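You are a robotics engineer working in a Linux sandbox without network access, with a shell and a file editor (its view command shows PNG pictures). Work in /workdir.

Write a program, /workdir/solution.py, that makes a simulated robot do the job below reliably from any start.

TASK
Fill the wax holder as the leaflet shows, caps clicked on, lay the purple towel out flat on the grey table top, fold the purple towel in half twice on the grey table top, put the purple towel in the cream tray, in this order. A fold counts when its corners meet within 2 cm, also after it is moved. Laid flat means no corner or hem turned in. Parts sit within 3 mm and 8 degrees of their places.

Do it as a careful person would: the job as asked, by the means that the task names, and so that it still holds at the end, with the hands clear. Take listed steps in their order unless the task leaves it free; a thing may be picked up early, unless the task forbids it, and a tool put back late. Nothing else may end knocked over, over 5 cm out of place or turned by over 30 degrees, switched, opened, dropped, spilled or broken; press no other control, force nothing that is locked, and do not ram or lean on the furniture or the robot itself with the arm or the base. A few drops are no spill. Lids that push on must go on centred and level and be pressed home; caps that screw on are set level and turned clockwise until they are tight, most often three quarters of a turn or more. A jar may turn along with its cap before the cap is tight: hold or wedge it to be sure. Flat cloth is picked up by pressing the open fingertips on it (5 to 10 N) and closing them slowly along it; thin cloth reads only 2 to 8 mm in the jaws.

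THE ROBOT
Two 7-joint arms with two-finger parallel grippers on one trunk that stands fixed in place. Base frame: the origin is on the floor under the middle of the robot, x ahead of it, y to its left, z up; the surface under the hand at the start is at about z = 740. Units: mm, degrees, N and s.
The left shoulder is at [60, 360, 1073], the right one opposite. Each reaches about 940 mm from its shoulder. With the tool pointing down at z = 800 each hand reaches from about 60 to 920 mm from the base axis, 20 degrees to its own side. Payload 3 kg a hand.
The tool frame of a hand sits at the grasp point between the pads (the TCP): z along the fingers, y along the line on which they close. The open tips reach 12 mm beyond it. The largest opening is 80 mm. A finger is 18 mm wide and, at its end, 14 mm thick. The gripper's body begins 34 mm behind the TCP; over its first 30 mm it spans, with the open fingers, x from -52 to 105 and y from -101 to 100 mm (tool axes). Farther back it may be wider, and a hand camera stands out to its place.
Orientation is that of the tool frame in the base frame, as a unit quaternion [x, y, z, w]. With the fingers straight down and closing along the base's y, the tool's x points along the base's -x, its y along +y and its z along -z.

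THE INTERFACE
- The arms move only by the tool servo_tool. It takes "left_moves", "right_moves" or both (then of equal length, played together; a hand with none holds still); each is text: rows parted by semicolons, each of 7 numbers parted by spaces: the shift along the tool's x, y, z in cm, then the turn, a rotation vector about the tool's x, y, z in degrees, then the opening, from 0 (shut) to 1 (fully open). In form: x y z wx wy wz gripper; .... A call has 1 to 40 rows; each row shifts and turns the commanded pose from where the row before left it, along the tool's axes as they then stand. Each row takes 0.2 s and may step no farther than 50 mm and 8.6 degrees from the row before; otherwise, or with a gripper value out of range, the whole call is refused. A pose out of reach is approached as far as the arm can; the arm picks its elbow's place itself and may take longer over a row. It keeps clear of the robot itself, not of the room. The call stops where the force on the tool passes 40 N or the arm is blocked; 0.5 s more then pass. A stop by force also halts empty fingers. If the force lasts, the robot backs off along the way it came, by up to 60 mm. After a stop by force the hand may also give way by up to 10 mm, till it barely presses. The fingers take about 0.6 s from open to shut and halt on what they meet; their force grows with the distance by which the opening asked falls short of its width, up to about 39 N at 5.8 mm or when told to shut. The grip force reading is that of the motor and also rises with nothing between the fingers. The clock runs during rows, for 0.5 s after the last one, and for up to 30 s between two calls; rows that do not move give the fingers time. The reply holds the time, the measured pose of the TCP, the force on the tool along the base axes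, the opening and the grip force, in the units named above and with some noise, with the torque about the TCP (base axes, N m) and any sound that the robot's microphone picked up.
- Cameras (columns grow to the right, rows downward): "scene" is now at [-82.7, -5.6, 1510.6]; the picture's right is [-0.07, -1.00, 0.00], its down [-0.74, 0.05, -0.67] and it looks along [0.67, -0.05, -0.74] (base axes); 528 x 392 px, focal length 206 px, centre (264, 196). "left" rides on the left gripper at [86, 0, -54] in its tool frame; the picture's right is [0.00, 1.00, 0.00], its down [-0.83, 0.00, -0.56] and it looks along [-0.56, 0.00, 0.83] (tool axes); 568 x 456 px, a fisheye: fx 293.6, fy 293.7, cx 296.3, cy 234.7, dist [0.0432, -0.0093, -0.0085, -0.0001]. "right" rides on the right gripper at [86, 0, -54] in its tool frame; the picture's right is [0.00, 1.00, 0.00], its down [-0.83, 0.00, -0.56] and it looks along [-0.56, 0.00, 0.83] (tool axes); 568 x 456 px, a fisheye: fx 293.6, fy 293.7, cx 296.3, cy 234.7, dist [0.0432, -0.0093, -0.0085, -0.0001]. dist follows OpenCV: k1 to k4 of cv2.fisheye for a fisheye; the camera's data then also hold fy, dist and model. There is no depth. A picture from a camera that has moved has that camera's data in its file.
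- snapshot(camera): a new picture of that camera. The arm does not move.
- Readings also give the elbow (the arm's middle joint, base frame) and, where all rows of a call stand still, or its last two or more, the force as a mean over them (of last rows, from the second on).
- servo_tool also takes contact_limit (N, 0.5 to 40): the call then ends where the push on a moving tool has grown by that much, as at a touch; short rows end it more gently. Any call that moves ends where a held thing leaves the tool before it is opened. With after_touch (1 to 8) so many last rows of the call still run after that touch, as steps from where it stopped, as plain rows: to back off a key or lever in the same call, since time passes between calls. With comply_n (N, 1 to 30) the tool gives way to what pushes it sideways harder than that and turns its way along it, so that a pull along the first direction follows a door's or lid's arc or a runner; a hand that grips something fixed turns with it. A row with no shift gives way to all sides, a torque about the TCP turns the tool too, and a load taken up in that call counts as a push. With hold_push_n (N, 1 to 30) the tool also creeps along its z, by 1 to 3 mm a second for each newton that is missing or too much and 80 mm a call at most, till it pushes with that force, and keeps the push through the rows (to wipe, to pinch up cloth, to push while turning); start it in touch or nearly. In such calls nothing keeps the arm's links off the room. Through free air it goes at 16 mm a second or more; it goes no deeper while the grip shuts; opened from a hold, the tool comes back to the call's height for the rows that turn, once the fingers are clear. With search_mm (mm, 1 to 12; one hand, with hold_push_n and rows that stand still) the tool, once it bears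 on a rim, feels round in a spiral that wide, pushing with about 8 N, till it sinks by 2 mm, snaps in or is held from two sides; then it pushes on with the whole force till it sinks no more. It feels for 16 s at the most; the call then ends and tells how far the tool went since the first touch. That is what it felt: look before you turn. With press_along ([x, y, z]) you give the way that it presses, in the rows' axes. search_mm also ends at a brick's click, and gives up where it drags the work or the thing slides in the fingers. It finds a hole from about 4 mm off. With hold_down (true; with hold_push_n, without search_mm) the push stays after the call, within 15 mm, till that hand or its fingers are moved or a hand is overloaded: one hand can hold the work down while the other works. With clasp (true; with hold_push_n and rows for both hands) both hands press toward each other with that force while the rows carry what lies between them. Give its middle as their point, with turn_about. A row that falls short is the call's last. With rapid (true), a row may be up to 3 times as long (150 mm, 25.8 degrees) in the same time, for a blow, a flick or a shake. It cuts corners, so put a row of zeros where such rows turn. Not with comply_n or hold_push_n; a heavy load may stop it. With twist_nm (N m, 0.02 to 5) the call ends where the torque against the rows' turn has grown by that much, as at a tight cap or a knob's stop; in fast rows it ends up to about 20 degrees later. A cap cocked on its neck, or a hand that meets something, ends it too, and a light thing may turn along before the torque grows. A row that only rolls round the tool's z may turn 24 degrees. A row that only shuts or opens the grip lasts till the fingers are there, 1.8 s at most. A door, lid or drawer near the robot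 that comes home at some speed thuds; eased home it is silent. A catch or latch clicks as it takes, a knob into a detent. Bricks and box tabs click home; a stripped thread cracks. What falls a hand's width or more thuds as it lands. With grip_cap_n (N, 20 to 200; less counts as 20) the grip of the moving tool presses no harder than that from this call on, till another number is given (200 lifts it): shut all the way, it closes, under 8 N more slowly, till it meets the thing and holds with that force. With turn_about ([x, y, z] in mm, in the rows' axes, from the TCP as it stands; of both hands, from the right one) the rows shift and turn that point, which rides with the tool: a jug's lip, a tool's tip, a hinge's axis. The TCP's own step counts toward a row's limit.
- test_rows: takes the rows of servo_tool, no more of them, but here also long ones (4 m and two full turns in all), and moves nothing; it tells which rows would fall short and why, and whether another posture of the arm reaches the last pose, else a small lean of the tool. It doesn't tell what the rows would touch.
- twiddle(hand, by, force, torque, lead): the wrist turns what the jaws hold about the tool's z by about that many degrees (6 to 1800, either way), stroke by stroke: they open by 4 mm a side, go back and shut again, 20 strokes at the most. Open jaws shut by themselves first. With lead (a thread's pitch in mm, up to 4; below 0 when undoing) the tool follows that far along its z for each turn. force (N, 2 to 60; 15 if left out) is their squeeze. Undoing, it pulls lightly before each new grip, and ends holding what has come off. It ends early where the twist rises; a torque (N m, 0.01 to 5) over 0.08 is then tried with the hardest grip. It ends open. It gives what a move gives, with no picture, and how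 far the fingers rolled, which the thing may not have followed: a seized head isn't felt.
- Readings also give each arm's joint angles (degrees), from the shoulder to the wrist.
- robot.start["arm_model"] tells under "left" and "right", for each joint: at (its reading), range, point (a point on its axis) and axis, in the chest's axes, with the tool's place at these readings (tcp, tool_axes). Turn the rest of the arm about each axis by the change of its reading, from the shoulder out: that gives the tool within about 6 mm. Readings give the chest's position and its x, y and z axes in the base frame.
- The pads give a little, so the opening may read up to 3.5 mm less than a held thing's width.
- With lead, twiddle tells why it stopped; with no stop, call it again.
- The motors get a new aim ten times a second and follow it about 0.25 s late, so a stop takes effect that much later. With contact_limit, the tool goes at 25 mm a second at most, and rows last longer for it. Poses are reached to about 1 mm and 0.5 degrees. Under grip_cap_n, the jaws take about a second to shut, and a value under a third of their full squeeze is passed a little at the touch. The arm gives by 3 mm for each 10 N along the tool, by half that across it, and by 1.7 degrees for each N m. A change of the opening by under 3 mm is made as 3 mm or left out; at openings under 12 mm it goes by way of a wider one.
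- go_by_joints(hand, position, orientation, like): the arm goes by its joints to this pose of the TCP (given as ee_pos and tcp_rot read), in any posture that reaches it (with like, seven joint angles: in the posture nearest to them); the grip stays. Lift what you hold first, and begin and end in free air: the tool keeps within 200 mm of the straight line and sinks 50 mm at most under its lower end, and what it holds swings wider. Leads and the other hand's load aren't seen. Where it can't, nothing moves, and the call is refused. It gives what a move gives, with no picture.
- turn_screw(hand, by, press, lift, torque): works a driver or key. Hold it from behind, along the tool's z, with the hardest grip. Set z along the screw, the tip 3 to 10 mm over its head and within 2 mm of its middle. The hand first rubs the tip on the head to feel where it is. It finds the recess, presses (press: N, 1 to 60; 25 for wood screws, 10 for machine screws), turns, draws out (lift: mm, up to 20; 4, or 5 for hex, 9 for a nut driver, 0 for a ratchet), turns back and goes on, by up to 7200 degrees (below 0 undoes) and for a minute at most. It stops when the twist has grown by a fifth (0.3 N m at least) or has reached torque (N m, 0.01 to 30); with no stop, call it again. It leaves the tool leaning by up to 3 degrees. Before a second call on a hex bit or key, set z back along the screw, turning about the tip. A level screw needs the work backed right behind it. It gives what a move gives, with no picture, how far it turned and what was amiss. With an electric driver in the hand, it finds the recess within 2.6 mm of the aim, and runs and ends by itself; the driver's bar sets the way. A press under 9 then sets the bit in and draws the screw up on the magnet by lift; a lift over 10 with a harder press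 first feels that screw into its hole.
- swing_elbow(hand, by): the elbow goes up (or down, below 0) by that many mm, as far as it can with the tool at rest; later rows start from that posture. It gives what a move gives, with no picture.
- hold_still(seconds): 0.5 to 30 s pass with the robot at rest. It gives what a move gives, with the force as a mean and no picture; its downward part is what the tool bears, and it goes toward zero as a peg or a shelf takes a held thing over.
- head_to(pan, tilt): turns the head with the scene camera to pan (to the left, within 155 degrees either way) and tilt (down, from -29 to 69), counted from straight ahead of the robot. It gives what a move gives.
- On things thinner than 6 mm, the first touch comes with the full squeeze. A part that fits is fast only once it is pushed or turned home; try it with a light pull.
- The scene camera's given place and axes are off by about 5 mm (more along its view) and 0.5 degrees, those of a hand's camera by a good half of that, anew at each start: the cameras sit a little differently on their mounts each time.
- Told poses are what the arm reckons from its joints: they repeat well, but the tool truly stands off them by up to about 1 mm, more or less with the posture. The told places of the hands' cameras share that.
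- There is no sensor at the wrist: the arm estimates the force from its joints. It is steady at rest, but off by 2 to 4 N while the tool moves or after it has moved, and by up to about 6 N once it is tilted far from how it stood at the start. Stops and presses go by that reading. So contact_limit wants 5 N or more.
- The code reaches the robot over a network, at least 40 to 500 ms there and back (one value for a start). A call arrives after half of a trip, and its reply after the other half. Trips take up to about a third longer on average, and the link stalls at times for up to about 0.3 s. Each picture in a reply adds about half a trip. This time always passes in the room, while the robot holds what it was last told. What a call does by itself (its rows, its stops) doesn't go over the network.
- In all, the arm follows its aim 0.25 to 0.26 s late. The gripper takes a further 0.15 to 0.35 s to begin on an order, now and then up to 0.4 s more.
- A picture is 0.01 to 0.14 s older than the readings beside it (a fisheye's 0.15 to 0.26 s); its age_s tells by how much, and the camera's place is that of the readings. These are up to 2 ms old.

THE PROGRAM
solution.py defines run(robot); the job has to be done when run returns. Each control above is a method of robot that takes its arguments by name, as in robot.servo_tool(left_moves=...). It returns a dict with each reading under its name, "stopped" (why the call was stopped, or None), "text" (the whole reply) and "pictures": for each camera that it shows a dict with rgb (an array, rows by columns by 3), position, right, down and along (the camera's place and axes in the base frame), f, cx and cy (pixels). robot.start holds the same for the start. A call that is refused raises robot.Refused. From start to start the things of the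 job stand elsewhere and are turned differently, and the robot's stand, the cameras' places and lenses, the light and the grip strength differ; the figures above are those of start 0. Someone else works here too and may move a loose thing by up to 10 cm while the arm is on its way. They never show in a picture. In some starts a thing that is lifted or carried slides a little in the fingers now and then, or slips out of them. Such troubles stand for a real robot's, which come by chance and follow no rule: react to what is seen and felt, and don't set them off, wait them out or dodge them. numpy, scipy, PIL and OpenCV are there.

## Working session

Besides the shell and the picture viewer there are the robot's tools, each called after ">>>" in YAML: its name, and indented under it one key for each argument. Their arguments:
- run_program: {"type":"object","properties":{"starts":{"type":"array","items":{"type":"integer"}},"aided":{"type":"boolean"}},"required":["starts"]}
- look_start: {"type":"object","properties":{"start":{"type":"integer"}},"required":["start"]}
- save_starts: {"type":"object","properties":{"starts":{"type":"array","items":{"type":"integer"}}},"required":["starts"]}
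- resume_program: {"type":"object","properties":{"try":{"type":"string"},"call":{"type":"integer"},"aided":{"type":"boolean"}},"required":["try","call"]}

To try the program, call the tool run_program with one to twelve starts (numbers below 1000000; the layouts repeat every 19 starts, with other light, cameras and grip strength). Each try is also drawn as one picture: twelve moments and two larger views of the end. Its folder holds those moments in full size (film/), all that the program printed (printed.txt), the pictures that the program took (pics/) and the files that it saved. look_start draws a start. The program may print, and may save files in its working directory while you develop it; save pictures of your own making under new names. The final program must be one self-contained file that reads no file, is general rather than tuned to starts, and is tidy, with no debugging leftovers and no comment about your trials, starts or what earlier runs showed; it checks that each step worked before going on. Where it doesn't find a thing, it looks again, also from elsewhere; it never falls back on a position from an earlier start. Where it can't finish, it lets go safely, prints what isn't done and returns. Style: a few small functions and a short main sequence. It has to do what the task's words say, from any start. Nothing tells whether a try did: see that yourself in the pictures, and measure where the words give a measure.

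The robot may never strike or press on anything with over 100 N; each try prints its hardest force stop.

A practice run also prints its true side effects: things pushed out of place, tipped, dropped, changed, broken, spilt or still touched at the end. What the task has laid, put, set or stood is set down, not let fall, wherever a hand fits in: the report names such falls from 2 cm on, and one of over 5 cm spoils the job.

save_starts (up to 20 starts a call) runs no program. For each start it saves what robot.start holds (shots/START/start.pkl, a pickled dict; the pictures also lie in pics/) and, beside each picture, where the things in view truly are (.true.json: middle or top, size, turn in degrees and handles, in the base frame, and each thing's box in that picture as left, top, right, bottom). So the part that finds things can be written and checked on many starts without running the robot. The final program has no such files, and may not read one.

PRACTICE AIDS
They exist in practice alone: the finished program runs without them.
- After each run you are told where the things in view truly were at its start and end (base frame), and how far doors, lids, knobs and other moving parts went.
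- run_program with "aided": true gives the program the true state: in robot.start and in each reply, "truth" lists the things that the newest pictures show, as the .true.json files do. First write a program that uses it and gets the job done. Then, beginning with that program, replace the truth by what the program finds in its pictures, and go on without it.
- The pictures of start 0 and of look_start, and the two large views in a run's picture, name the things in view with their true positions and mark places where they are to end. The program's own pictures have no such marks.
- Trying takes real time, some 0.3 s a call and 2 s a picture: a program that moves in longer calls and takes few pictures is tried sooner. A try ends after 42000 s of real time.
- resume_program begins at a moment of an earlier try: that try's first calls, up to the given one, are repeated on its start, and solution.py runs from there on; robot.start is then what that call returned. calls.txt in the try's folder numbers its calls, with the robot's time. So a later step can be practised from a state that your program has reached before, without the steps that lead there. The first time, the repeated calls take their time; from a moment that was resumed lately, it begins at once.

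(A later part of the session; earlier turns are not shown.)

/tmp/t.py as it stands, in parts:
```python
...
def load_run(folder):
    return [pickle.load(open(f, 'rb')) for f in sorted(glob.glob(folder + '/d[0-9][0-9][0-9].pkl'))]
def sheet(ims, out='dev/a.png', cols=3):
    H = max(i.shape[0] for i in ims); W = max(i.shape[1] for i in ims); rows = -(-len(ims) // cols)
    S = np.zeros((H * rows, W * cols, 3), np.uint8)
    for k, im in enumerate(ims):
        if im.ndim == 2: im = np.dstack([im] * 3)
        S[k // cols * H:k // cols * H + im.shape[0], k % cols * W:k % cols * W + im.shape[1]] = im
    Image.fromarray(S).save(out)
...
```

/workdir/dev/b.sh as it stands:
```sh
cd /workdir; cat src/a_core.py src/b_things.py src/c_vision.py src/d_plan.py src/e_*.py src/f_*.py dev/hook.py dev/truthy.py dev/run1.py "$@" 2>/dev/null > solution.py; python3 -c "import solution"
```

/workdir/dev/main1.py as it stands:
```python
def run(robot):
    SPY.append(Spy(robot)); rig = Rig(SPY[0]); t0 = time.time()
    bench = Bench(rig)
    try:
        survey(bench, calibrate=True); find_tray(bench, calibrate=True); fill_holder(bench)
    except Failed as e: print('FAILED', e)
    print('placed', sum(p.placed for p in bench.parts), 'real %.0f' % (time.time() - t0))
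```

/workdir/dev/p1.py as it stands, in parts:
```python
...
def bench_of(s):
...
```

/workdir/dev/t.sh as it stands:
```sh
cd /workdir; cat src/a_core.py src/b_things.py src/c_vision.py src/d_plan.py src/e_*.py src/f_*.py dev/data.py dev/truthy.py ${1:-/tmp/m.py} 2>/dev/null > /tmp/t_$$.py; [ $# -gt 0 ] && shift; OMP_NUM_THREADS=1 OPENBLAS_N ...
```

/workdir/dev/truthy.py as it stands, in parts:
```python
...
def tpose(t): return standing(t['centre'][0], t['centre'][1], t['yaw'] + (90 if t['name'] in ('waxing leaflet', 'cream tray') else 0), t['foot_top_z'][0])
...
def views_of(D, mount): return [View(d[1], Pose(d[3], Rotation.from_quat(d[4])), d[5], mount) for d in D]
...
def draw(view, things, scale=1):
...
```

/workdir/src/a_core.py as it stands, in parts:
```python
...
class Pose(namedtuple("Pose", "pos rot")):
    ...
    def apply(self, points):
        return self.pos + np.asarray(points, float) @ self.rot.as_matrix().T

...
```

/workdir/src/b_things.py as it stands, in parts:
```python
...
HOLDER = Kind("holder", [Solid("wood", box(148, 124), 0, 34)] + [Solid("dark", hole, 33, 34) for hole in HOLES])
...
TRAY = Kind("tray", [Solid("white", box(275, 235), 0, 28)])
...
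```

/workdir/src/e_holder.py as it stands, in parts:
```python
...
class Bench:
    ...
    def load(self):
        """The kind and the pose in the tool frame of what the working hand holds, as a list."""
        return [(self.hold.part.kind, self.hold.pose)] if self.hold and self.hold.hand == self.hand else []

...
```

```bash
cd /workdir && rm -rf runs/034_start116/d0[2-9]* runs/034_start120/d0[2-9]* && sh dev/b.sh dev/main1.py
```

```text
(no output)
```

>>> run_program:
  starts: [116,120,131]
  aided: true

```text
start 116: the program ran to its end; ended at 610 s after 437 calls; force stops 0; side effects: none; picture: runs/035_start116/film.png
truly, at the start (base frame, mm): wooden holder middle [316.0, 310.0, 757.0], turned -102.0 degrees; yellow wax cartridge middle [580.0, 12.0, 800.0], turned -19.0 degrees; pink wax cartridge middle [520.0, 346.0, 800.0], turned 45.0 degrees; green oil bottle middle [302.0, 458.0, 788.0], turned 22.0 degrees; blue talc shaker middle [502.0, 137.0, 780.0], turned 127.0 degrees; cartridge cap middle [447.0, 420.0, 753.0], turned -33.0 degrees; cartridge cap middle [296.0, 116.0, 753.0], turned -75.0 degrees; talc cap middle [617.0, 130.0, 748.0], turned -87.0 degrees; purple towel middle [391.0, -99.0, 769.0], its own corners [[330.0, -164.0, 743.0], [423.0, -90.0, 743.0], [477.0, 33.0, 752.0], [260.0, -73.0, 750.0]], 26% lying open; grey table top top [560.0, -50.0, 740.0], turned -90.0 degrees; cream tray inside top [365.0, -385.0, 744.0], turned -90.0 degrees; waxing leaflet middle [789.0, 75.0, 873.0], turned -94.0 degrees
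truly, at the end (base frame, mm): wooden holder middle [316.0, 311.0, 757.0], turned -102.0 degrees; yellow wax cartridge middle [356.0, 340.0, 806.0], turned -102.0 degrees; pink wax cartridge middle [341.0, 269.0, 806.0], turned 78.0 degrees; green oil bottle middle [298.0, 352.0, 794.0], turned 31.0 degrees; blue talc shaker middle [284.0, 282.0, 786.0], turned 37.0 degrees; cartridge cap middle [356.0, 340.0, 859.0], turned 78.0 degrees; cartridge cap middle [341.0, 269.0, 859.0], turned -102.0 degrees; talc cap middle [284.0, 282.0, 825.0], turned -86.0 degrees; purple towel middle [391.0, -99.0, 769.0], its own corners [[330.0, -164.0, 743.0], [423.0, -90.0, 743.0], [477.0, 33.0, 752.0], [260.0, -73.0, 750.0]], 26% lying open; grey table top top [560.0, -50.0, 740.0], turned -90.0 degrees; cream tray inside top [365.0, -385.0, 744.0], turned -90.0 degrees
looking again: the hand did not arrive
placed 7 real 531

start 120: the program ran to its end; ended at 130 s after 68 calls; force stops 0; side effects: none; picture: runs/035_start120/film.png
truly, at the start (base frame, mm): wooden holder middle [366.0, 387.0, 757.0], turned -90.0 degrees; yellow wax cartridge middle [550.0, 378.0, 800.0], turned 96.0 degrees; pink wax cartridge middle [376.0, 239.0, 800.0], turned 179.0 degrees; green oil bottle middle [644.0, 166.0, 788.0], turned 165.0 degrees; blue talc shaker middle [367.0, 534.0, 780.0], turned 45.0 degrees; cartridge cap middle [543.0, 235.0, 753.0], turned -35.0 degrees; cartridge cap middle [698.0, 281.0, 753.0], turned 116.0 degrees; talc cap middle [543.0, 552.0, 748.0], turned 67.0 degrees; purple towel middle [467.0, 20.0, 770.0], its own corners [[388.0, -28.0, 743.0], [499.0, 10.0, 744.0], [585.0, 123.0, 756.0], [338.0, 65.0, 746.0]],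 26% lying open; grey table top top [660.0, 50.0, 740.0], turned -90.0 degrees; cream tray inside top [465.0, -285.0, 744.0], turned -90.0 degrees; waxing leaflet middle [859.0, 170.0, 873.0], turned -88.0 degrees; cream tray middle [465.0, -285.0, 754.0], turned -90.0 degrees
truly, at the end (base frame, mm): wooden holder middle [366.0, 387.0, 757.0], turned -90.0 degrees; yellow wax cartridge middle [550.0, 378.0, 800.0], turned 96.0 degrees; pink wax cartridge middle [376.0, 239.0, 800.0], turned 179.0 degrees; green oil bottle middle [644.0, 166.0, 788.0], turned 165.0 degrees; blue talc shaker middle [367.0, 534.0, 780.0], turned 45.0 degrees; cartridge cap middle [543.0, 235.0, 753.0], turned -35.0 degrees; cartridge cap middle [698.0, 281.0, 753.0], turned 116.0 degrees; talc cap middle [543.0, 552.0, 748.0], turned 67.0 degrees; purple towel middle [467.0, 20.0, 770.0], its own corners [[388.0, -28.0, 743.0], [499.0, 10.0, 744.0], [585.0, 123.0, 756.0], [338.0, 65.0, 746.0]], 26% lying open; grey table top top [660.0, 50.0, 740.0], turned -90.0 degrees; cream tray inside top [465.0, -285.0, 744.0], turned -90.0 degrees; cream tray middle [465.0, -285.0, 754.0], turned -90.0 degrees
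FAILED the tray can't be found
placed 0 real 91

start 131: the program ran to its end; ended at 132 s after 68 calls; force stops 0; side effects: none; picture: runs/035_start131/film.png
truly, at the start (base frame, mm): wooden holder middle [390.0, 395.0, 757.0], turned -79.0 degrees; yellow wax cartridge middle [565.0, 429.0, 800.0], turned 37.0 degrees; pink wax cartridge middle [734.0, 272.0, 800.0], turned 18.0 degrees; green oil bottle middle [482.0, 533.0, 788.0], turned 157.0 degrees; blue talc shaker middle [638.0, 353.0, 780.0], turned -110.0 degrees; cartridge cap middle [445.0, 213.0, 753.0], turned 32.0 degrees; cartridge cap middle [586.0, 519.0, 753.0], turned 112.0 degrees; talc cap middle [606.0, 244.0, 748.0], turned 23.0 degrees; purple towel middle [434.0, 56.0, 768.0], its own corners [[367.0, 1.0, 743.0], [471.0, 55.0, 743.0], [543.0, 165.0, 755.0], [302.0, 89.0, 743.0]], 26% lying open; grey table top top [660.0, 50.0, 740.0], turned -90.0 degrees; cream tray inside top [465.0, -285.0, 744.0], turned -90.0 degrees; waxing leaflet middle [890.0, 148.0, 873.0], turned -95.0 degrees; cream tray middle [465.0, -285.0, 754.0], turned -90.0 degrees
truly, at the end (base frame, mm): wooden holder middle [390.0, 395.0, 757.0], turned -79.0 degrees; yellow wax cartridge middle [565.0, 429.0, 800.0], turned 37.0 degrees; pink wax cartridge middle [734.0, 272.0, 800.0], turned 18.0 degrees; green oil bottle middle [482.0, 533.0, 788.0], turned 157.0 degrees; blue talc shaker middle [638.0, 353.0, 780.0], turned -110.0 degrees; cartridge cap middle [445.0, 213.0, 753.0], turned 32.0 degrees; cartridge cap middle [586.0, 519.0, 753.0], turned 112.0 degrees; talc cap middle [606.0, 244.0, 748.0], turned 23.0 degrees; purple towel middle [434.0, 56.0, 768.0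], its own corners [[367.0, 1.0, 743.0], [471.0, 55.0, 743.0], [543.0, 165.0, 755.0], [302.0, 89.0, 743.0]], 26% lying open; grey table top top [660.0, 50.0, 740.0], turned -90.0 degrees; cream tray inside top [465.0, -285.0, 744.0], turned -90.0 degrees; cream tray middle [465.0, -285.0, 754.0], turned -90.0 degrees
FAILED the tray can't be found
placed 0 real 93
```

```bash
cd /workdir && for r in 116 120 131; do grep 'tray\|calibrated' runs/035_start$r/log.txt | cut -c1-150; done; grep -B3 'RAISED' runs/035_start116/log.txt | cut -c1-300; grep 'choose_grip' runs/035_start116/log.txt; cat > /tmp/m.py <<'EOF'
D = [d for d in load_run('runs/035_start120') if d[0] == 'right']
T = [t for d in D for t in d[2] if t['name'] == 'cream tray' and 'centre' in t][0]; print(T)
P = tpose(T)
sheet([draw(v, [(TRAY, P)]) for v in views_of(D[:6], np.zeros(6))])
EOF
sh dev/t.sh
```

```text
   # calibrated 1.1s [-0.0,1.8,-3.1,-0.3,-0.3,0.2]
   # search 0.3s tray [382.4,-415.4,740.0] y-90 t0 sc 0.33
   # search 0.4s tray [381.2,-403.8,740.0] y-90 t0 sc 0.41
   # fit tray -> [384.4,-404.7,740.0] y-90 t0 d[3.2,-1.0,0.0] sc 0.33 n750
   # fit tray -> [384.8,-405.2,740.0] y-90 t0 d[0.4,-0.4,0.0] sc 0.57 n745
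   # fit tray -> [384.9,-405.1,740.0] y-90 t0 d[0.1,0.0,0.0] sc 0.57 n743
   # calibrated 0.2s [-2.3,5.6,1.5,0.3,0.1,-0.0]
   # calibrated 0.5s [-3.7,0.3,-2.7,-0.2,-0.0,-0.2]
   # calibrated 0.7s [-3.8,0.3,-2.7,-0.2,0.0,-0.1]
   # search 0.3s tray [484.1,-326.9,740.0] y-90 t0 sc 0.38
   # search 0.4s tray [484.1,-310.9,740.0] y-90 t0 sc 0.36
   # calibrated 0.5s [1.4,2.1,0.5,-0.1,-0.0,-0.0]
   # calibrated 0.7s [1.3,2.2,0.5,-0.0,-0.0,-0.0]
   # search 0.3s tray [481.9,-262.3,740.0] y-90 t0 sc 0.32
   # search 0.4s tray [482.1,-262.4,740.0] y-90 t0 sc 0.38
306 test_rows {} tNone ['every row is in reach']
   # choose_grip 29.0s cartridge cap c78 [447.3,419.6,759.0] y147 t130 side 0
307 servo_tool {} | l n23 [501.9,447.6,1059.9] F[-1.1,0.7,-0.1] w37.0/0.1 j[-61,-23,47,137,19,61,-26] t452.9 ['left hand out of reach, approached as far as the arm can: row 3 (row 3: the arm would meet the other arm; short by 4.0 mm and 5.0 degrees)']
   # pick_up RAISED Surprise('the hand did not arrive')
   # choose_grip 3.3s yellow cartridge c1 [578.4,10.9,833.0] y157 t180 side 0
   # choose_grip 0.9s pink cartridge c12 [519.7,345.7,833.0] y45 t170 side 0
   # choose_grip 29.5s talc shaker c11 [501.6,136.3,800.0] y-71 t170 side 0
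   # choose_grip 7.0s oil bottle c36 [301.6,458.3,832.0] y167 t175 side 0
   # choose_grip 41.3s oil bottle c10 [556.8,287.8,832.0] y127 t170 side 0
   # choose_grip 3.6s talc cap c9 [616.2,129.7,755.2] y-162 t175 side 0
   # choose_grip 29.0s cartridge cap c78 [447.3,419.6,759.0] y147 t130 side 0
   # choose_grip 16.6s cartridge cap c41 [447.1,419.8,757.5] y147 t145 side 0
   # choose_grip 60.8s cartridge cap c8 [295.8,116.2,756.0] y-75 t180 side 0
{'name': 'cream tray', 'centre': [465.0, -285.0, 754.0], 'size': [235.0, 275.0, 28.0], 'yaw': -90.0, 'tilt': 0, 'foot_top_z': [740.0, 768.0]}
```

View /workdir/dev/a.png

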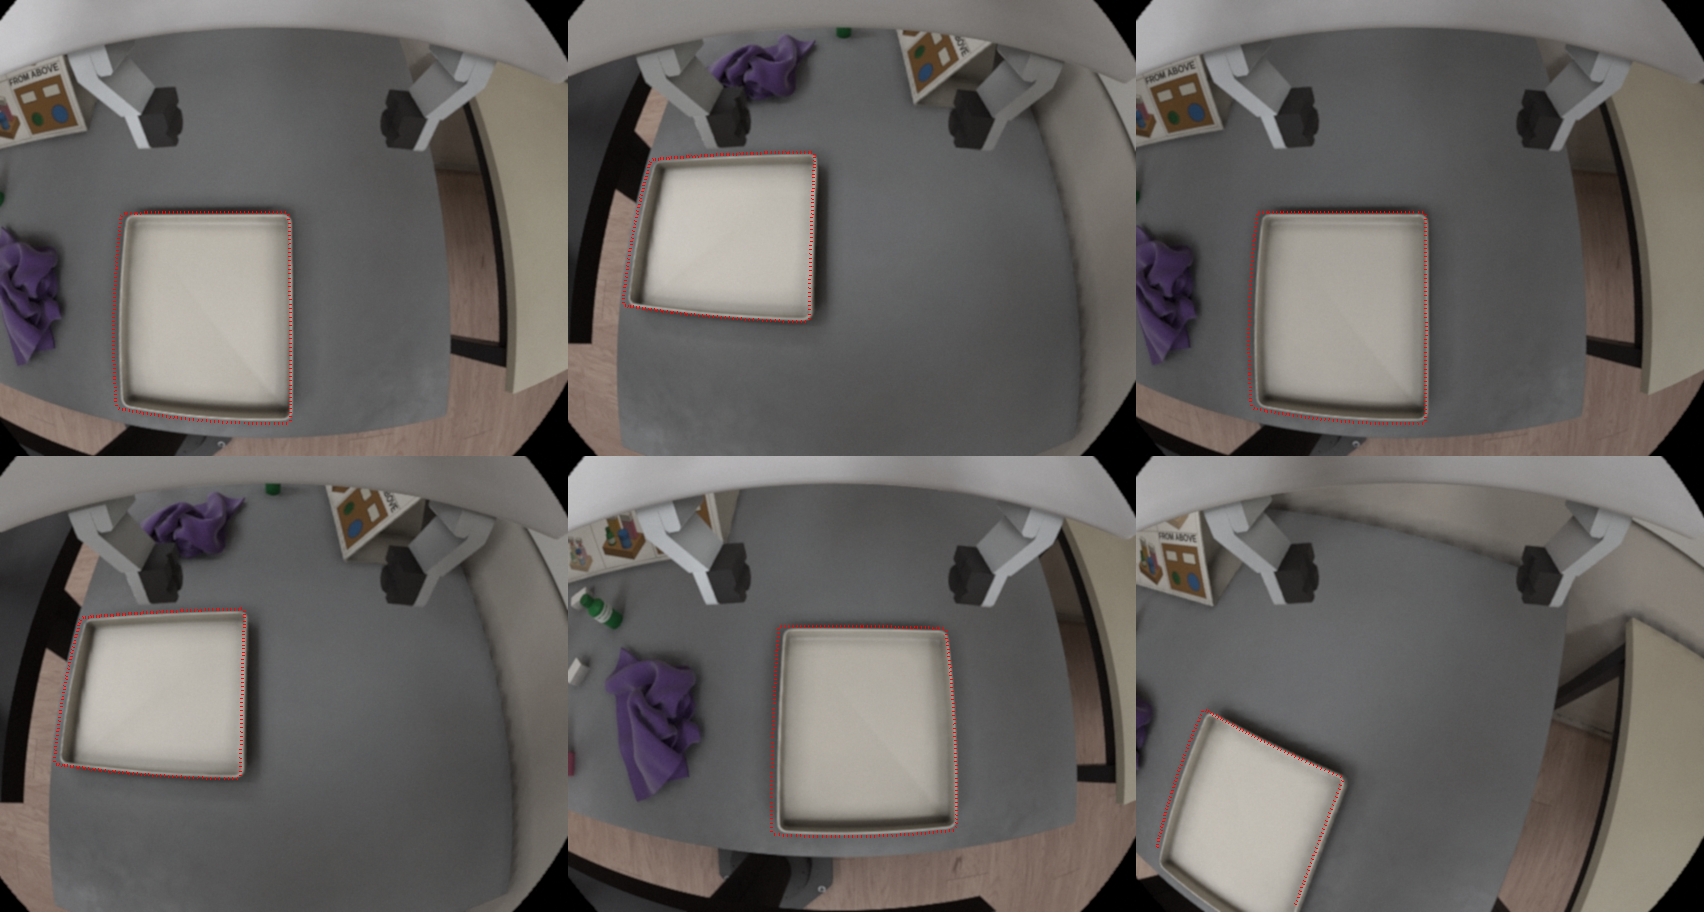

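```bash
cd /workdir && grep -v 'hold_still\|snapshot\|look d' runs/035_start116/log.txt | cut -c1-210 | awk '/test_rows/{c++; if(c>2) next} !/test_rows/{c=0} 1' | sed -n '58,175p'
```

```text
65 servo_tool {} | l n2 [354.7,338.2,909.2] F[0.2,0.4,-0.2] w30.9/0.0 j[-20,-30,32,173,27,37,-116] t140.9 []
   # fit yellow cartridge -> [354.8,339.4,745.1] y-102 t0 d[0.0,0.3,-0.9] sc 0.65 n112
   # on_its_seat 0.1s True
   # put_down 19.7s 
   # best_hand 0.0s (np.float64(35.74019886154725), 'left')
68 test_rows {} tNone ['every row is in reach']
   # choose_grip 0.9s pink cartridge c12 [519.7,345.7,833.0] y45 t170 side 0
69 servo_tool {} | l n13 [520.3,345.6,889.3] F[0.0,-0.5,0.4] w37.0/0.1 j[-37,4,38,148,-25,24,-112] t147.2 []
   # fit pink cartridge -> [520.4,345.8,740.0] y44 t0 d[0.7,0.1,0.0] sc 0.72 n132
72 servo_tool {'contact_limit': 8} | l n3 [520.6,346.0,833.0] F[0.4,0.5,0.4] w37.0/0.0 j[-34,15,31,146,-47,19,-96] t152.5 []
73 servo_tool {} | l n1 [520.5,346.0,833.2] F[0.4,0.7,0.3] w23.0/22.0 j[-34,15,31,146,-47,19,-96] t153.9 []
   # fit pink cartridge -> [520.5,345.5,740.0] y44 t0 d[-0.0,-0.3,0.0] sc 0.62 n116
   # pick_up 8.5s 
   # best_hand 0.0s (np.float64(35.74019886154725), 'left')
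76 test_rows {} tNone ['every row is in reach']
77 servo_tool {} | l n16 [339.7,268.2,1008.4] F[0.3,-0.2,-1.5] w23.0/21.6 j[-14,-53,40,166,24,62,-101] t160.4 []
   # slide_of 0.2s [-0.0,-0.1,-0.3]
   # fit holder -> [316.0,310.4,740.0] y-102 t0 d[0.0,-0.2,0.0] sc 0.98 n259
80 servo_tool {} | l n9 [338.6,268.8,873.5] F[-0.8,0.7,-1.0] w23.0/21.4 j[-22,-27,57,173,28,29,-96] t165.2 []
   # fit holder -> [315.9,310.6,740.0] y-102 t0 d[-0.1,0.2,0.0] sc 0.97 n232
83 servo_tool {} | l n1 [339.8,269.3,871.2] F[-0.1,0.5,-1.2] w23.0/22.0 j[-23,-26,57,173,28,28,-96] t168.2 []
84 servo_tool {'contact_limit': 9} | l n12 [339.9,268.4,838.9] F[-0.8,0.5,0.1] w23.0/21.8 j[-34,-16,67,173,21,18,-90] t171.8 ["stopped in row 12 (left hand): the force on the tool changed by as much as was aske
   # lower_in 8.4s 
85 servo_tool {} | l n1 [340.0,268.4,838.9] F[-0.4,0.7,0.1] w30.9/0.1 j[-35,-17,68,173,20,18,-90] t173.6 []
86 servo_tool {} | l n4 [340.0,268.7,868.8] F[-0.4,0.1,-1.3] w30.9/0.0 j[-23,-25,57,173,26,27,-95] t175.2 []
87 servo_tool {} | l n2 [339.6,268.4,908.9] F[0.0,0.8,-1.1] w30.9/0.0 j[-16,-36,50,172,27,39,-97] t176.5 []
   # fit pink cartridge -> [339.3,268.0,745.2] y-102 t0 d[-0.3,-0.8,-0.8] sc 0.75 n112
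   # on_its_seat 0.1s True
   # put_down 18.6s 
   # best_hand 0.7s (np.float64(78.93584389940392), 'right')
90 servo_tool {} | l n22 [479.8,561.8,1059.8] F[-0.1,0.1,-0.3] w30.9/0.0 j[-68,-17,40,135,13,60,-36] t185.2 []
91 test_rows {} tNone ['right hand would fall short: row 11, 12 (row 11: the arm would meet the other arm; short by 20.0 mm and 0.0 degrees; no clear posture reaches the last pose from here; it does with the to
92 test_rows {} tNone ['right hand would fall short: row 10, 11, 12 (row 10: the arm would meet the other arm; short by 3.0 mm and 1.0 degrees; no clear posture reaches the last pose from here; it does with the
   # choose_grip 29.5s talc shaker c11 [501.6,136.3,800.0] y-71 t170 side 0
122 servo_tool {} | r n34 [501.1,136.2,852.6] F[0.6,0.6,0.2] w58.0/0.1 j[31,36,17,105,-1,36,-63] t205.4 []
   # fit talc shaker -> [502.5,138.1,740.0] y4 t0 d[0.9,1.8,0.0] sc 0.62 n108
125 servo_tool {'contact_limit': 8} | r n3 [501.9,137.8,800.3] F[0.8,-0.2,1.8] w58.0/0.1 j[32,42,16,103,-2,32,-63] t210.5 []
126 servo_tool {} | r n1 [502.2,137.6,800.5] F[0.8,-0.1,1.9] w44.0/21.5 j[32,42,16,103,-2,32,-63] t212.4 []
   # fit talc shaker -> [502.4,138.5,740.1] y4 t0 d[0.3,0.6,0.1] sc 0.54 n99
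   # pick_up 38.9s 
   # best_hand 0.7s (np.float64(78.93584389940392), 'right')
129 test_rows {} tNone ['right hand would fall short: row 6 (row 6: the arm would meet the other arm; short by 77.0 mm and 0.0 degrees; another posture of the arm reaches the last pose)']
130 test_rows {} tNone ['every row is in reach']
131 servo_tool {} | r n24 [281.5,281.2,973.7] F[0.6,-0.3,-2.3] w44.0/22.6 j[64,26,10,100,-17,50,65] t221.6 []
   # slide_of 0.1s [-0.1,-0.0,-0.7]
   # fit holder -> [317.2,309.9,740.0] y-102 t0 d[1.3,-0.7,0.0] sc 0.86 n248
134 servo_tool {} | r n9 [283.2,279.6,839.8] F[0.8,1.5,0.0] w44.0/22.1 j[65,38,7,102,-22,37,70] t226.4 []
   # fit holder -> [317.8,310.1,740.0] y-102 t0 d[0.6,0.1,0.0] sc 0.91 n185
137 servo_tool {} | r n1 [284.8,280.4,838.9] F[0.5,-0.6,-0.3] w44.0/22.0 j[65,38,7,101,-21,37,69] t229.4 []
138 servo_tool {'contact_limit': 9} | r n12 [284.6,281.0,806.2] F[0.4,0.0,3.9] w44.0/21.5 j[66,42,6,100,-22,34,70] t232.7 []
   # lower_in 7.4s 
139 servo_tool {} | r n1 [284.6,281.1,804.8] F[1.0,0.1,1.2] w51.9/0.1 j[66,42,6,100,-22,34,70] t234.2 []
140 servo_tool {} | r n4 [284.3,281.1,835.2] F[0.9,0.8,-0.9] w51.9/0.0 j[65,38,7,101,-21,36,69] t235.8 []
141 servo_tool {} | r n3 [284.5,280.3,908.1] F[-0.3,0.9,-1.4] w51.9/0.1 j[64,31,9,102,-19,43,66] t237.3 []
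   # fit talc shaker -> [284.9,280.5,744.9] y-102 t0 d[-0.0,0.3,-1.1] sc 0.54 n67
   # on_its_seat 0.1s True
   # put_down 19.9s 
   # best_hand 0.2s (np.float64(58.01625473234904), 'left')
144 servo_tool {} | r n26 [478.7,-560.5,1059.8] F[0.8,0.8,0.0] w51.9/0.1 j[28,-22,-51,135,-19,61,-11] t245.8 []
145 servo_tool {} | l n7 [519.9,359.7,1060.1] F[-0.6,0.5,-1.0] w30.9/0.0 j[-57,-25,53,135,23,62,-18] t248.3 []
146 go_by_joints {'hand': 'left', 'position': [520.0, 360.0, 1060.0], 'orientation': [0.0, 1.0, 0.0, 0.0], 'like': [0, 0, 0, 130, 0, 55, 0]} t251.0 []
147 test_rows {} tNone ['every row is in reach']
   # choose_grip 7.0s oil bottle c36 [301.6,458.3,832.0] y167 t175 side 0
148 servo_tool {} | l n20 [302.0,459.1,866.5] F[-1.5,1.0,-0.1] w34.0/0.0 j[-72,-44,73,174,60,47,-72] t257.8 []
   # fit oil bottle -> [301.3,458.6,740.0] y-13 t0 d[-0.3,0.4,0.0] sc 0.58 n96
151 servo_tool {'contact_limit': 8} | l n3 [301.2,458.7,832.2] F[-1.0,-0.6,-0.6] w34.0/0.1 j[-82,-34,84,173,65,36,-76] t262.2 []
152 servo_tool {} | l n1 [301.2,458.7,832.2] F[-1.0,-0.8,-0.6] w20.0/21.7 j[-82,-34,84,173,65,36,-76] t263.7 []
   # fit oil bottle -> [301.4,458.4,739.9] y-13 t0 d[0.1,-0.1,-0.1] sc 0.57 n90
   # pick_up 15.2s 
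   # best_hand 0.2s (np.float64(58.01625473234904), 'left')
155 test_rows {} tNone ['left hand would fall short: row 4, 5 (row 4: joint 1 at its end (1 is at the shoulder); short by 9.0 mm and 0.0 degrees; another posture of the arm reaches the last pose)']
156 test_rows {} tNone ['every row is in reach']
157 servo_tool {} | l n21 [556.1,287.0,1001.9] F[-1.1,0.0,-1.1] w20.0/22.4 j[-83,-39,85,127,39,67,-65] t271.7 []
   # slide_of 0.1s [-0.0,0.0,0.1]
160 servo_tool {} | l n9 [555.4,288.8,855.8] F[0.1,0.2,-0.5] w20.0/22.2 j[-100,-43,110,131,52,50,-71] t276.5 []
161 servo_tool {'contact_limit': 6} | l n11 [556.5,288.7,832.0] F[-0.6,0.3,0.5] w20.0/21.7 j[-103,-45,114,130,55,49,-73] t279.5 ["stopped in row 11 (left hand): the force on the tool changed by as much as was a
162 servo_tool {} | l n1 [556.5,288.6,832.0] F[-0.7,0.1,0.7] w40.0/0.0 j[-103,-45,114,130,55,49,-73] t280.9 []
163 servo_tool {} | l n4 [556.1,288.4,861.9] F[-0.2,1.1,-0.8] w40.0/0.0 j[-100,-43,109,131,51,51,-71] t282.6 []
164 servo_tool {} | l n2 [555.6,287.5,909.2] F[0.3,0.2,-0.4] w40.0/0.0 j[-93,-40,101,131,46,55,-68] t283.9 []
165 servo_tool {} | l n11 [520.4,360.6,1060.3] F[0.2,0.2,-0.6] w40.0/0.0 j[-80,-48,68,133,45,75,-34] t286.9 []
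166 go_by_joints {'hand': 'left', 'position': [520.0, 360.0, 1060.0], 'orientation': [0.0, 1.0, 0.0, 0.0], 'like': [0, 0, 0, 130, 0, 55, 0]} t290.2 []
167 servo_tool {} | l n6 [539.7,329.8,1059.8] F[-1.3,1.7,-1.3] w79.9/0.0 j[1,-2,2,120,1,77,3] t292.9 []
170 servo_tool {} | l n8 [720.4,379.4,1059.0] F[-0.2,1.2,-0.1] w79.9/0.2 j[-2,28,0,80,0,83,-2] t297.3 []
173 servo_tool {} | l n18 [679.9,199.9,1059.5] F[-0.7,0.9,-1.0] w79.9/0.0 j[7,20,13,94,-20,73,-63] t303.8 []
176 servo_tool {} | l n17 [700.4,300.2,1059.8] F[0.6,-0.1,0.9] w79.9/0.1 j[-8,9,15,116,-13,37,-155] t310.0 []
   # search 0.3s leaflet [789.5,75.3,740.0] y-4 t0 sc 0.45
   # search 2.0s holder [315.6,310.2,740.0] y-102 t0 sc 0.71
   # search 0.5s oil bottle [556.8,287.8,740.0] y37 t0 sc 0.53
   # search 0.5s cartridge cap [295.9,116.1,740.0] y-75 t0 sc 0.99
   # search 0.5s cartridge cap [447.3,419.6,740.0] y-33 t0 sc 0.97
   # search 0.3s talc cap [616.2,129.7,740.0] y3 t0 sc 0.95
   # put_down 31.4s 
   # best_hand 0.3s (np.float64(58.38681221210959), 'right')
179 servo_tool {} | l n27 [479.6,559.9,1059.8] F[0.5,0.3,-0.4] w79.9/0.1 j[-30,-13,4,135,1,58,-26] t322.9 []
180 servo_tool {} | r n7 [519.8,-360.2,1060.1] F[0.9,-0.7,0.6] w51.9/0.1 j[38,-18,-36,136,-12,59,10] t325.2 []
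181 go_by_joints {'hand': 'right', 'position': [520.0, -360.0, 1060.0], 'orientation': [0.0, 1.0, 0.0, 0.0], 'like': [0, 0, 0, 130, 0, 55, 0]} t327.4 []
182 test_rows {} tNone ['right hand would fall short: row 11, 12 (row 11: the arm would meet the other arm; short by 9.0 mm and 0.0 degrees; no clear posture reaches the last pose from here; it does with the to
183 test_rows {} tNone ['right hand would fall short: row 10, 11 (row 10: the arm would meet the other arm; short by 113.0 mm and 0.0 degrees; no clear posture reaches the last pose from here; it does with the 
222 servo_tool {} | r n8 [479.2,-560.1,1060.6] F[0.7,0.2,0.8] w51.9/0.0 j[-10,-14,-15,135,-4,58,-22] t345.4 []
223 test_rows {} tNone ['every row is in reach']
   # choose_grip 41.3s oil bottle c10 [556.8,287.8,832.0] y127 t170 side 0
224 servo_tool {} | l n20 [557.3,287.4,866.2] F[-0.7,0.9,-1.0] w34.2/0.0 j[-12,16,22,131,-19,43,-29] t351.6 []
   # fit oil bottle -> [556.8,288.4,740.0] y37 t0 d[0.0,0.6,0.0] sc 0.57 n96
227 servo_tool {'contact_limit': 8} | l n3 [556.8,288.1,832.2] F[-0.4,0.5,0.0] w34.2/0.2 j[-11,21,20,131,-22,38,-26] t356.0 []
228 servo_tool {} | l n1 [556.6,288.1,832.3] F[-0.6,0.4,0.1] w20.0/21.8 j[-11,21,20,131,-22,39,-26] t357.5 []
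   # fit oil bottle -> [556.9,288.3,740.0] y37 t0 d[0.0,-0.2,-0.0] sc 0.54 n90
   # pick_up 49.0s 
   # best_hand 0.3s (np.float64(58.38681221210959), 'right')
231 test_rows {} tNone ['every row is in reach']
232 servo_tool {} | l n20 [298.2,351.7,1004.4] F[0.4,-0.4,-0.7] w20.0/21.9 j[-11,-51,15,169,10,72,-19] t365.0 []
   # slide_of 0.1s [-0.0,-0.0,0.3]
   # fit holder -> [316.4,309.9,740.0] y-102 t0 d[0.8,-0.4,0.0] sc 0.72 n205
235 servo_tool {} | l n9 [298.4,350.4,872.5] F[-0.6,0.3,0.1] w20.0/22.0 j[-49,-53,73,174,60,61,-49] t369.7 []
   # fit holder -> [316.0,310.3,740.0] y-102 t0 d[-0.4,0.4,0.0] sc 0.82 n155
238 servo_tool {} | l n1 [298.5,351.1,870.4] F[-0.7,0.4,-0.2] w20.0/22.3 j[-50,-52,74,173,60,61,-49] t372.8 []
239 servo_tool {'contact_limit': 9} | l n12 [298.1,351.5,838.2] F[0.0,0.6,-0.2] w20.0/21.8 j[-56,-46,84,173,66,53,-51] t376.3 ["stopped in row 12 (left hand): the force on the tool changed by as much as was ask
   # lower_in 8.8s 
240 servo_tool {} | l n1 [298.1,351.5,838.2] F[0.0,0.7,0.1] w28.0/0.0 j[-56,-46,84,173,66,53,-51] t378.1 []
```

```bash
cd /workdir && cat > dev/p2.py <<'EOF'
exec(open('dev/p1.py').read().split("if sys.argv")[0])
import os
for s in range(19):
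    b = bench_of(s)
    T = {t['name']: t for f in glob.glob('shots/%d/pics/*.true.json' % s) for t in json.load(open(f))['things']}
    top = T['grey table top']['top']; front, ty = top[0] - 365, top[1]
    for p in b.parts: p.placed = True
    H = b.holder.apply(HOLDER.skin)
    P = np.concatenate([(b.holder * p.seat).apply(p.kind.skin) for p in b.parts])
    lf = ''
    if b.leaflet is not None:
        c = b.leaflet.apply([[-96.5, -210, 0], [-96.5, 210, 0]]); lf = 'leaflet foot right (%d,%d) left (%d,%d)' % (c[0, 0] - front, c[0, 1], c[1, 0] - front, c[1, 1])
    print('s%-2d front %d ty %4d tray_left %4d holder ymin %d (room %d) x %d..%d parts ymin %d' % (s, front, ty, ty - 217.5, H[:, 1].min(), H[:, 1].min() - ty + 217.5, H[:, 0].min() - front, H[:, 0].max() - front, P[:, 1].min()), lf)
EOF
sh dev/t.sh dev/p2.py; grep -h 'search.*leaflet' runs/034_start114/log.txt runs/034_start118/log.txt | head -3
```

```text
s0  front 395 ty  -50 tray_left -267 holder ymin 245 (room 512) x 24..148 parts ymin 261 leaflet foot right (471,-130) left (413,285)
s1  front 495 ty    0 tray_left -217 holder ymin 327 (room 545) x 27..164 parts ymin 345 
s2  front 195 ty  -50 tray_left -267 holder ymin 224 (room 492) x 44..197 parts ymin 244 leaflet foot right (483,-127) left (512,291)
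s3  front 445 ty    0 tray_left -217 holder ymin 270 (room 487) x 164..312 parts ymin 288 
s4  front 445 ty -100 tray_left -317 holder ymin 171 (room 489) x 50..243 parts ymin 196 
s5  front 345 ty -150 tray_left -367 holder ymin 197 (room 564) x 57..234 parts ymin 225 leaflet foot right (465,-232) left (465,188)
s6  front 295 ty   50 tray_left -167 holder ymin 313 (room 480) x 9..133 parts ymin 329 leaflet foot right (474,-43) left (460,376)
s7  front 495 ty  -50 tray_left -267 holder ymin 394 (room 662) x 56..229 parts ymin 416 
s8  front 495 ty  -50 tray_left -267 holder ymin 188 (room 455) x 41..218 parts ymin 210 
s9  front 445 ty    0 tray_left -217 holder ymin 237 (room 455) x 18..155 parts ymin 256 
s10 front 395 ty -100 tray_left -317 holder ymin 152 (room 470) x 7..134 parts ymin 169 
s11 front 445 ty   50 tray_left -167 holder ymin 291 (room 459) x 52..211 parts ymin 321 
s12 front 295 ty  -50 tray_left -267 holder ymin 101 (room 369) x 77..228 parts ymin 116 leaflet foot right (412,-195) left (420,224)
s13 front 395 ty -100 tray_left -317 holder ymin 177 (room 495) x 11..182 parts ymin 204 
s14 front 445 ty    0 tray_left -217 holder ymin 184 (room 401) x 54..227 parts ymin 206 
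s15 front 295 ty    0 tray_left -217 holder ymin 464 (room 682) x 112..273 parts ymin 487 
s16 front 395 ty -100 tray_left -317 holder ymin 240 (room 558) x 13..178 parts ymin 266 
s17 front 295 ty   50 tray_left -167 holder ymin 310 (room 478) x 20..169 parts ymin 333 
s18 front 445 ty    0 tray_left -217 holder ymin 183 (room 401) x 16..151 parts ymin 202 
   # search 0.4s leaflet [934.1,93.2,740.0] y8 t0 sc 0.64
   # search 0.3s leaflet [934.3,93.4,740.0] y8 t0 sc 0.73
   # search 0.7s leaflet [1035.2,-15.9,740.0] y-2 t0 sc 0.63
```

```bash
cd /workdir && cat dev/e2.py dev/e3.py dev/e4.py; cat runs/005_start0/printed.txt | cut -c1-220 | tail -50
```

```text
def run(robot):
    b = Bot(robot)
    c = towel(b)
    A, B = c[2], c[3]
    pa = A + [-12, -18, 0]; pb = B + [24, -3, 0]
    Ra, Rb = down(-30), down(0)
    b.go(left=[([pa[0], pa[1], 1000], Ra, 0.6), ([pa[0], pa[1], 800], Ra, 0.6)], right=[([pb[0], pb[1] - 200, 1000], Rb)])
    b.snap('left')
    b.go(left=[([pa[0], pa[1], 745], Ra)], contact_limit=6); extra(b.last)
    b.snap('left')
    still(b, ['left'], 0.6, 0, 10, hold_push_n=7)
    b.snap('left')
    b.go(left=[([pa[0], pa[1], 800], Ra)])
    towel(b, 'left')
    b.go(left=[([pa[0], pa[1]+60, 830], Ra)])
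    c = towel(b); B = c[3]; pb = B + [24, -3, 0]
    b.go(right=[([pb[0], pb[1], 900], Rb, 0.6), ([pb[0], pb[1], 790], Rb, 0.6)])
    b.snap('right')
    b.go(right=[([pb[0], pb[1], 745], Rb)], contact_limit=6); extra(b.last)
    b.snap('right')
    still(b, ['right'], 0.6, 0, 10, hold_push_n=7)
    b.snap('right')
    b.go(right=[([pb[0], pb[1], 830], Rb)])
    towel(b, 'right')
    b.go(left=[([600, 80, 950], down(0)), ([550, 50, 1100], down(0))], right=[([480, -130, 950], down(0)), ([550, -200, 1100], down(0))], step=20)
    towel(b); b.snap('left'); b.snap('right')
def run(robot):
    b = Bot(robot)
    b.grip = {'left': 0, 'right': 0}
    w = 256; y = -70
    def both(pts, **kw):
        b.go(left=[([x, y + w / 2, z], down(0, p)) for x, z, p in pts], right=[([x, y - w / 2, z], down(0, p)) for x, z, p in pts], **kw)
    both([(600, 1200, 0), (810, 1170, 20)], step=20)
    towel(b)
    both([(790, 1125, 20), (640, 960, 10)], step=15)
    towel(b)
    both([(500, 820, 0), (430, 765, 0)], step=15)
    towel(b); b.snap('left'); b.snap('right')
    still(b, ['left', 'right'], 0, 0.4, 4)
    towel(b, 'left'); b.snap('right')
    both([(430, 850, 0)], step=15)
    b.go(left=[([520, 150, 1050], down(0, 0), 1)], right=[([600, -70, 1050], down(0, -20), 1)])
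    towel(b, 'right'); b.snap('left')
def run(robot):
    b = Bot(robot)
    c = towel(b)
    FR, FL, NL, NR = c
    ax, ay = 14, 10
    pl = NL + [ax, -ay, 0]; pr = NR + [ax, ay, 0]
    P = 15
    b.go(left=[([pl[0], pl[1], 850], down(0, P), .55), ([pl[0], pl[1], 760], down(0, P))], right=[([pr[0], pr[1], 850], down(0, P), .55), ([pr[0], pr[1], 760], down(0, P))])
    still(b, ['left', 'right'], .55, .55, 3, hold_push_n=7)
    b.snap('left')
    still(b, ['left', 'right'], 0.55, 0, 8, hold_push_n=7)
    towel(b, 'left'); b.snap('right')
    def both(pts, **kw):
        b.go(left=[([x, yl, z], down(0, p)) for x, yl, yr, z, p in pts], right=[([x, yr, z], down(0, p)) for x, yl, yr, z, p in pts], **kw)
    yl, yr = pl[1] - 4, pr[1] + 4
    both([(pl[0], yl, yr, 790, P), (pl[0] - 80, yl, yr, 800, P)], step=15)
    c = towel(b, 'left'); FR, FL, NL, NR = c
    b.snap('right')
    x0 = pl[0] - 80; x1 = (FR[0] + FL[0]) / 2 - ax
    pts = []
    for a in np.linspace(0, 1, 9)[1:]:
        pts.append((x0 + (x1 - x0) * a, yl + a * (FL[1] - ay - 4 - yl), yr + a * (FR[1] + ay + 4 - yr), 800 - 30 * a + 80 * np.sin(np.pi * a), P - a * (P + 10)))
    both(pts[:5], step=18); towel(b, 'left'); b.snap('scene')
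    both(pts[5:], step=18); towel(b, 'left'); b.snap('right')
    still(b, ['left', 'right'], 0, 0.4, 4)
    towel(b, 'left'); b.snap('right')
    both([(*pts[-1][:3], 850, -10)], step=15)
    b.go(left=[([520, 150, 1000], down(0, 0), 1)], right=[([620, -70, 950], down(0, -20), 1)])
    towel(b, 'right'); b.snap('left')
go left n 17 aim [ 810.   58. 1170.] at [809.1, 57.6, 1170.9] F [-0.7, -3.8, 0.0] w 3.7 38.6 t 34.9 real 8.4 None []
go right n 17 aim [ 810. -198. 1170.] at [809.1, -197.3, 1172.3] F [-1.2, 2.5, 1.0] w 4.0 12.3 t 34.9 real 8.4 None []
snap scene real 0.6
TOWEL [[822.0, -212.0, 775.0], [856.0, 78.0, 784.0], [815.0, 58.0, 1159.0], [786.0, -197.0, 1157.0]] 0.13 1173.0 outline [[866.0, 76.0, 816.0], [791.0, 52.0, 1162.0], [786.0, -197.0, 1157.0], [822.0, -212.0, 775.0]]
go left n 19 aim [640.  58. 960.] at [641.2, 58.9, 959.5] F [-0.4, -5.3, 1.9] w 4.0 39.0 t 39.4 real 9.0 None []
go right n 19 aim [ 640. -198.  960.] at [640.7, -197.7, 959.1] F [-0.2, 4.1, -0.3] w 4.0 12.2 t 39.4 real 9.0 None []
snap scene real 0.5
TOWEL [[817.0, -209.0, 743.0], [835.0, 80.0, 743.0], [645.0, 59.0, 946.0], [615.0, -197.0, 948.0]] 0.5 960.0 outline [[835.0, 80.0, 743.0], [651.0, 94.0, 760.0], [615.0, -197.0, 948.0], [817.0, -209.0, 743.0]]
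go left n 20 aim [430.  58. 765.] at [431.4, 56.8, 764.4] F [1.1, -4.3, 1.2] w 3.7 39.1 t 44.0 real 7.8 None []
go right n 20 aim [ 430. -198.  765.] at [430.9, -199.0, 764.0] F [0.3, 4.0, 0.1] w 3.7 11.6 t 44.0 real 7.8 None []
snap scene real 0.5
TOWEL [[812.0, -199.0, 743.0], [798.0, 97.0, 743.0], [433.0, 57.0, 751.0], [404.0, -198.0, 757.0]] 0.97 763.0 outline [[812.0, -199.0, 743.0], [798.0, 97.0, 743.0], [405.0, 46.0, 750.0], [404.0, -198.0, 757.0]]
snap left real 0.7
snap right real 0.7
still left [431.3, 56.4, 765.0] F [0.5, -0.5, 0.6] w 31.6 0.2 t 46.8 real 5.0 None
still right [431.3, -198.7, 763.8] F [-0.6, -1.0, -0.5] w 31.6 0.0 t 46.8 real 5.0 None
snap left real 0.8
TOWEL [[812.0, -199.0, 743.0], [798.0, 97.0, 743.0], [431.0, 69.0, 751.0], [400.0, -208.0, 745.0]] 0.99 767.0 outline [[812.0, -199.0, 743.0], [798.0, 97.0, 743.0], [403.0, 50.0, 746.0], [400.0, -208.0, 745.0]]
snap right real 0.8
go left n 6 aim [430.  58. 850.] at [429.2, 60.3, 849.1] F [-0.5, -0.2, -1.2] w 31.6 0.1 t 48.8 real 1.9 None []
go right n 6 aim [ 430. -198.  850.] at [429.3, -199.3, 850.6] F [-0.5, -0.9, -0.4] w 31.6 0.0 t 48.8 real 1.9 None []
go left n 7 aim [ 520.  150. 1050.] at [520.0, 151.4, 1049.4] F [-0.5, 0.1, -0.4] w 80.0 0.1 t 50.9 real 1.0 None []
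go right n 7 aim [ 600.  -70. 1050.] at [600.1, -71.1, 1049.1] F [-0.9, 0.1, -0.6] w 80.0 0.1 t 50.9 real 1.0 None []
snap right real 0.7
TOWEL [[812.0, -199.0, 743.0], [798.0, 97.0, 743.0], [392.0, 84.0, 743.0], [400.0, -208.0, 745.0]] 1.0 747.0 outline [[812.0, -199.0, 743.0], [798.0, 97.0, 743.0], [392.0, 84.0, 743.0], [400.0, -208.0, 745.0]]
snap left real 0.6
```

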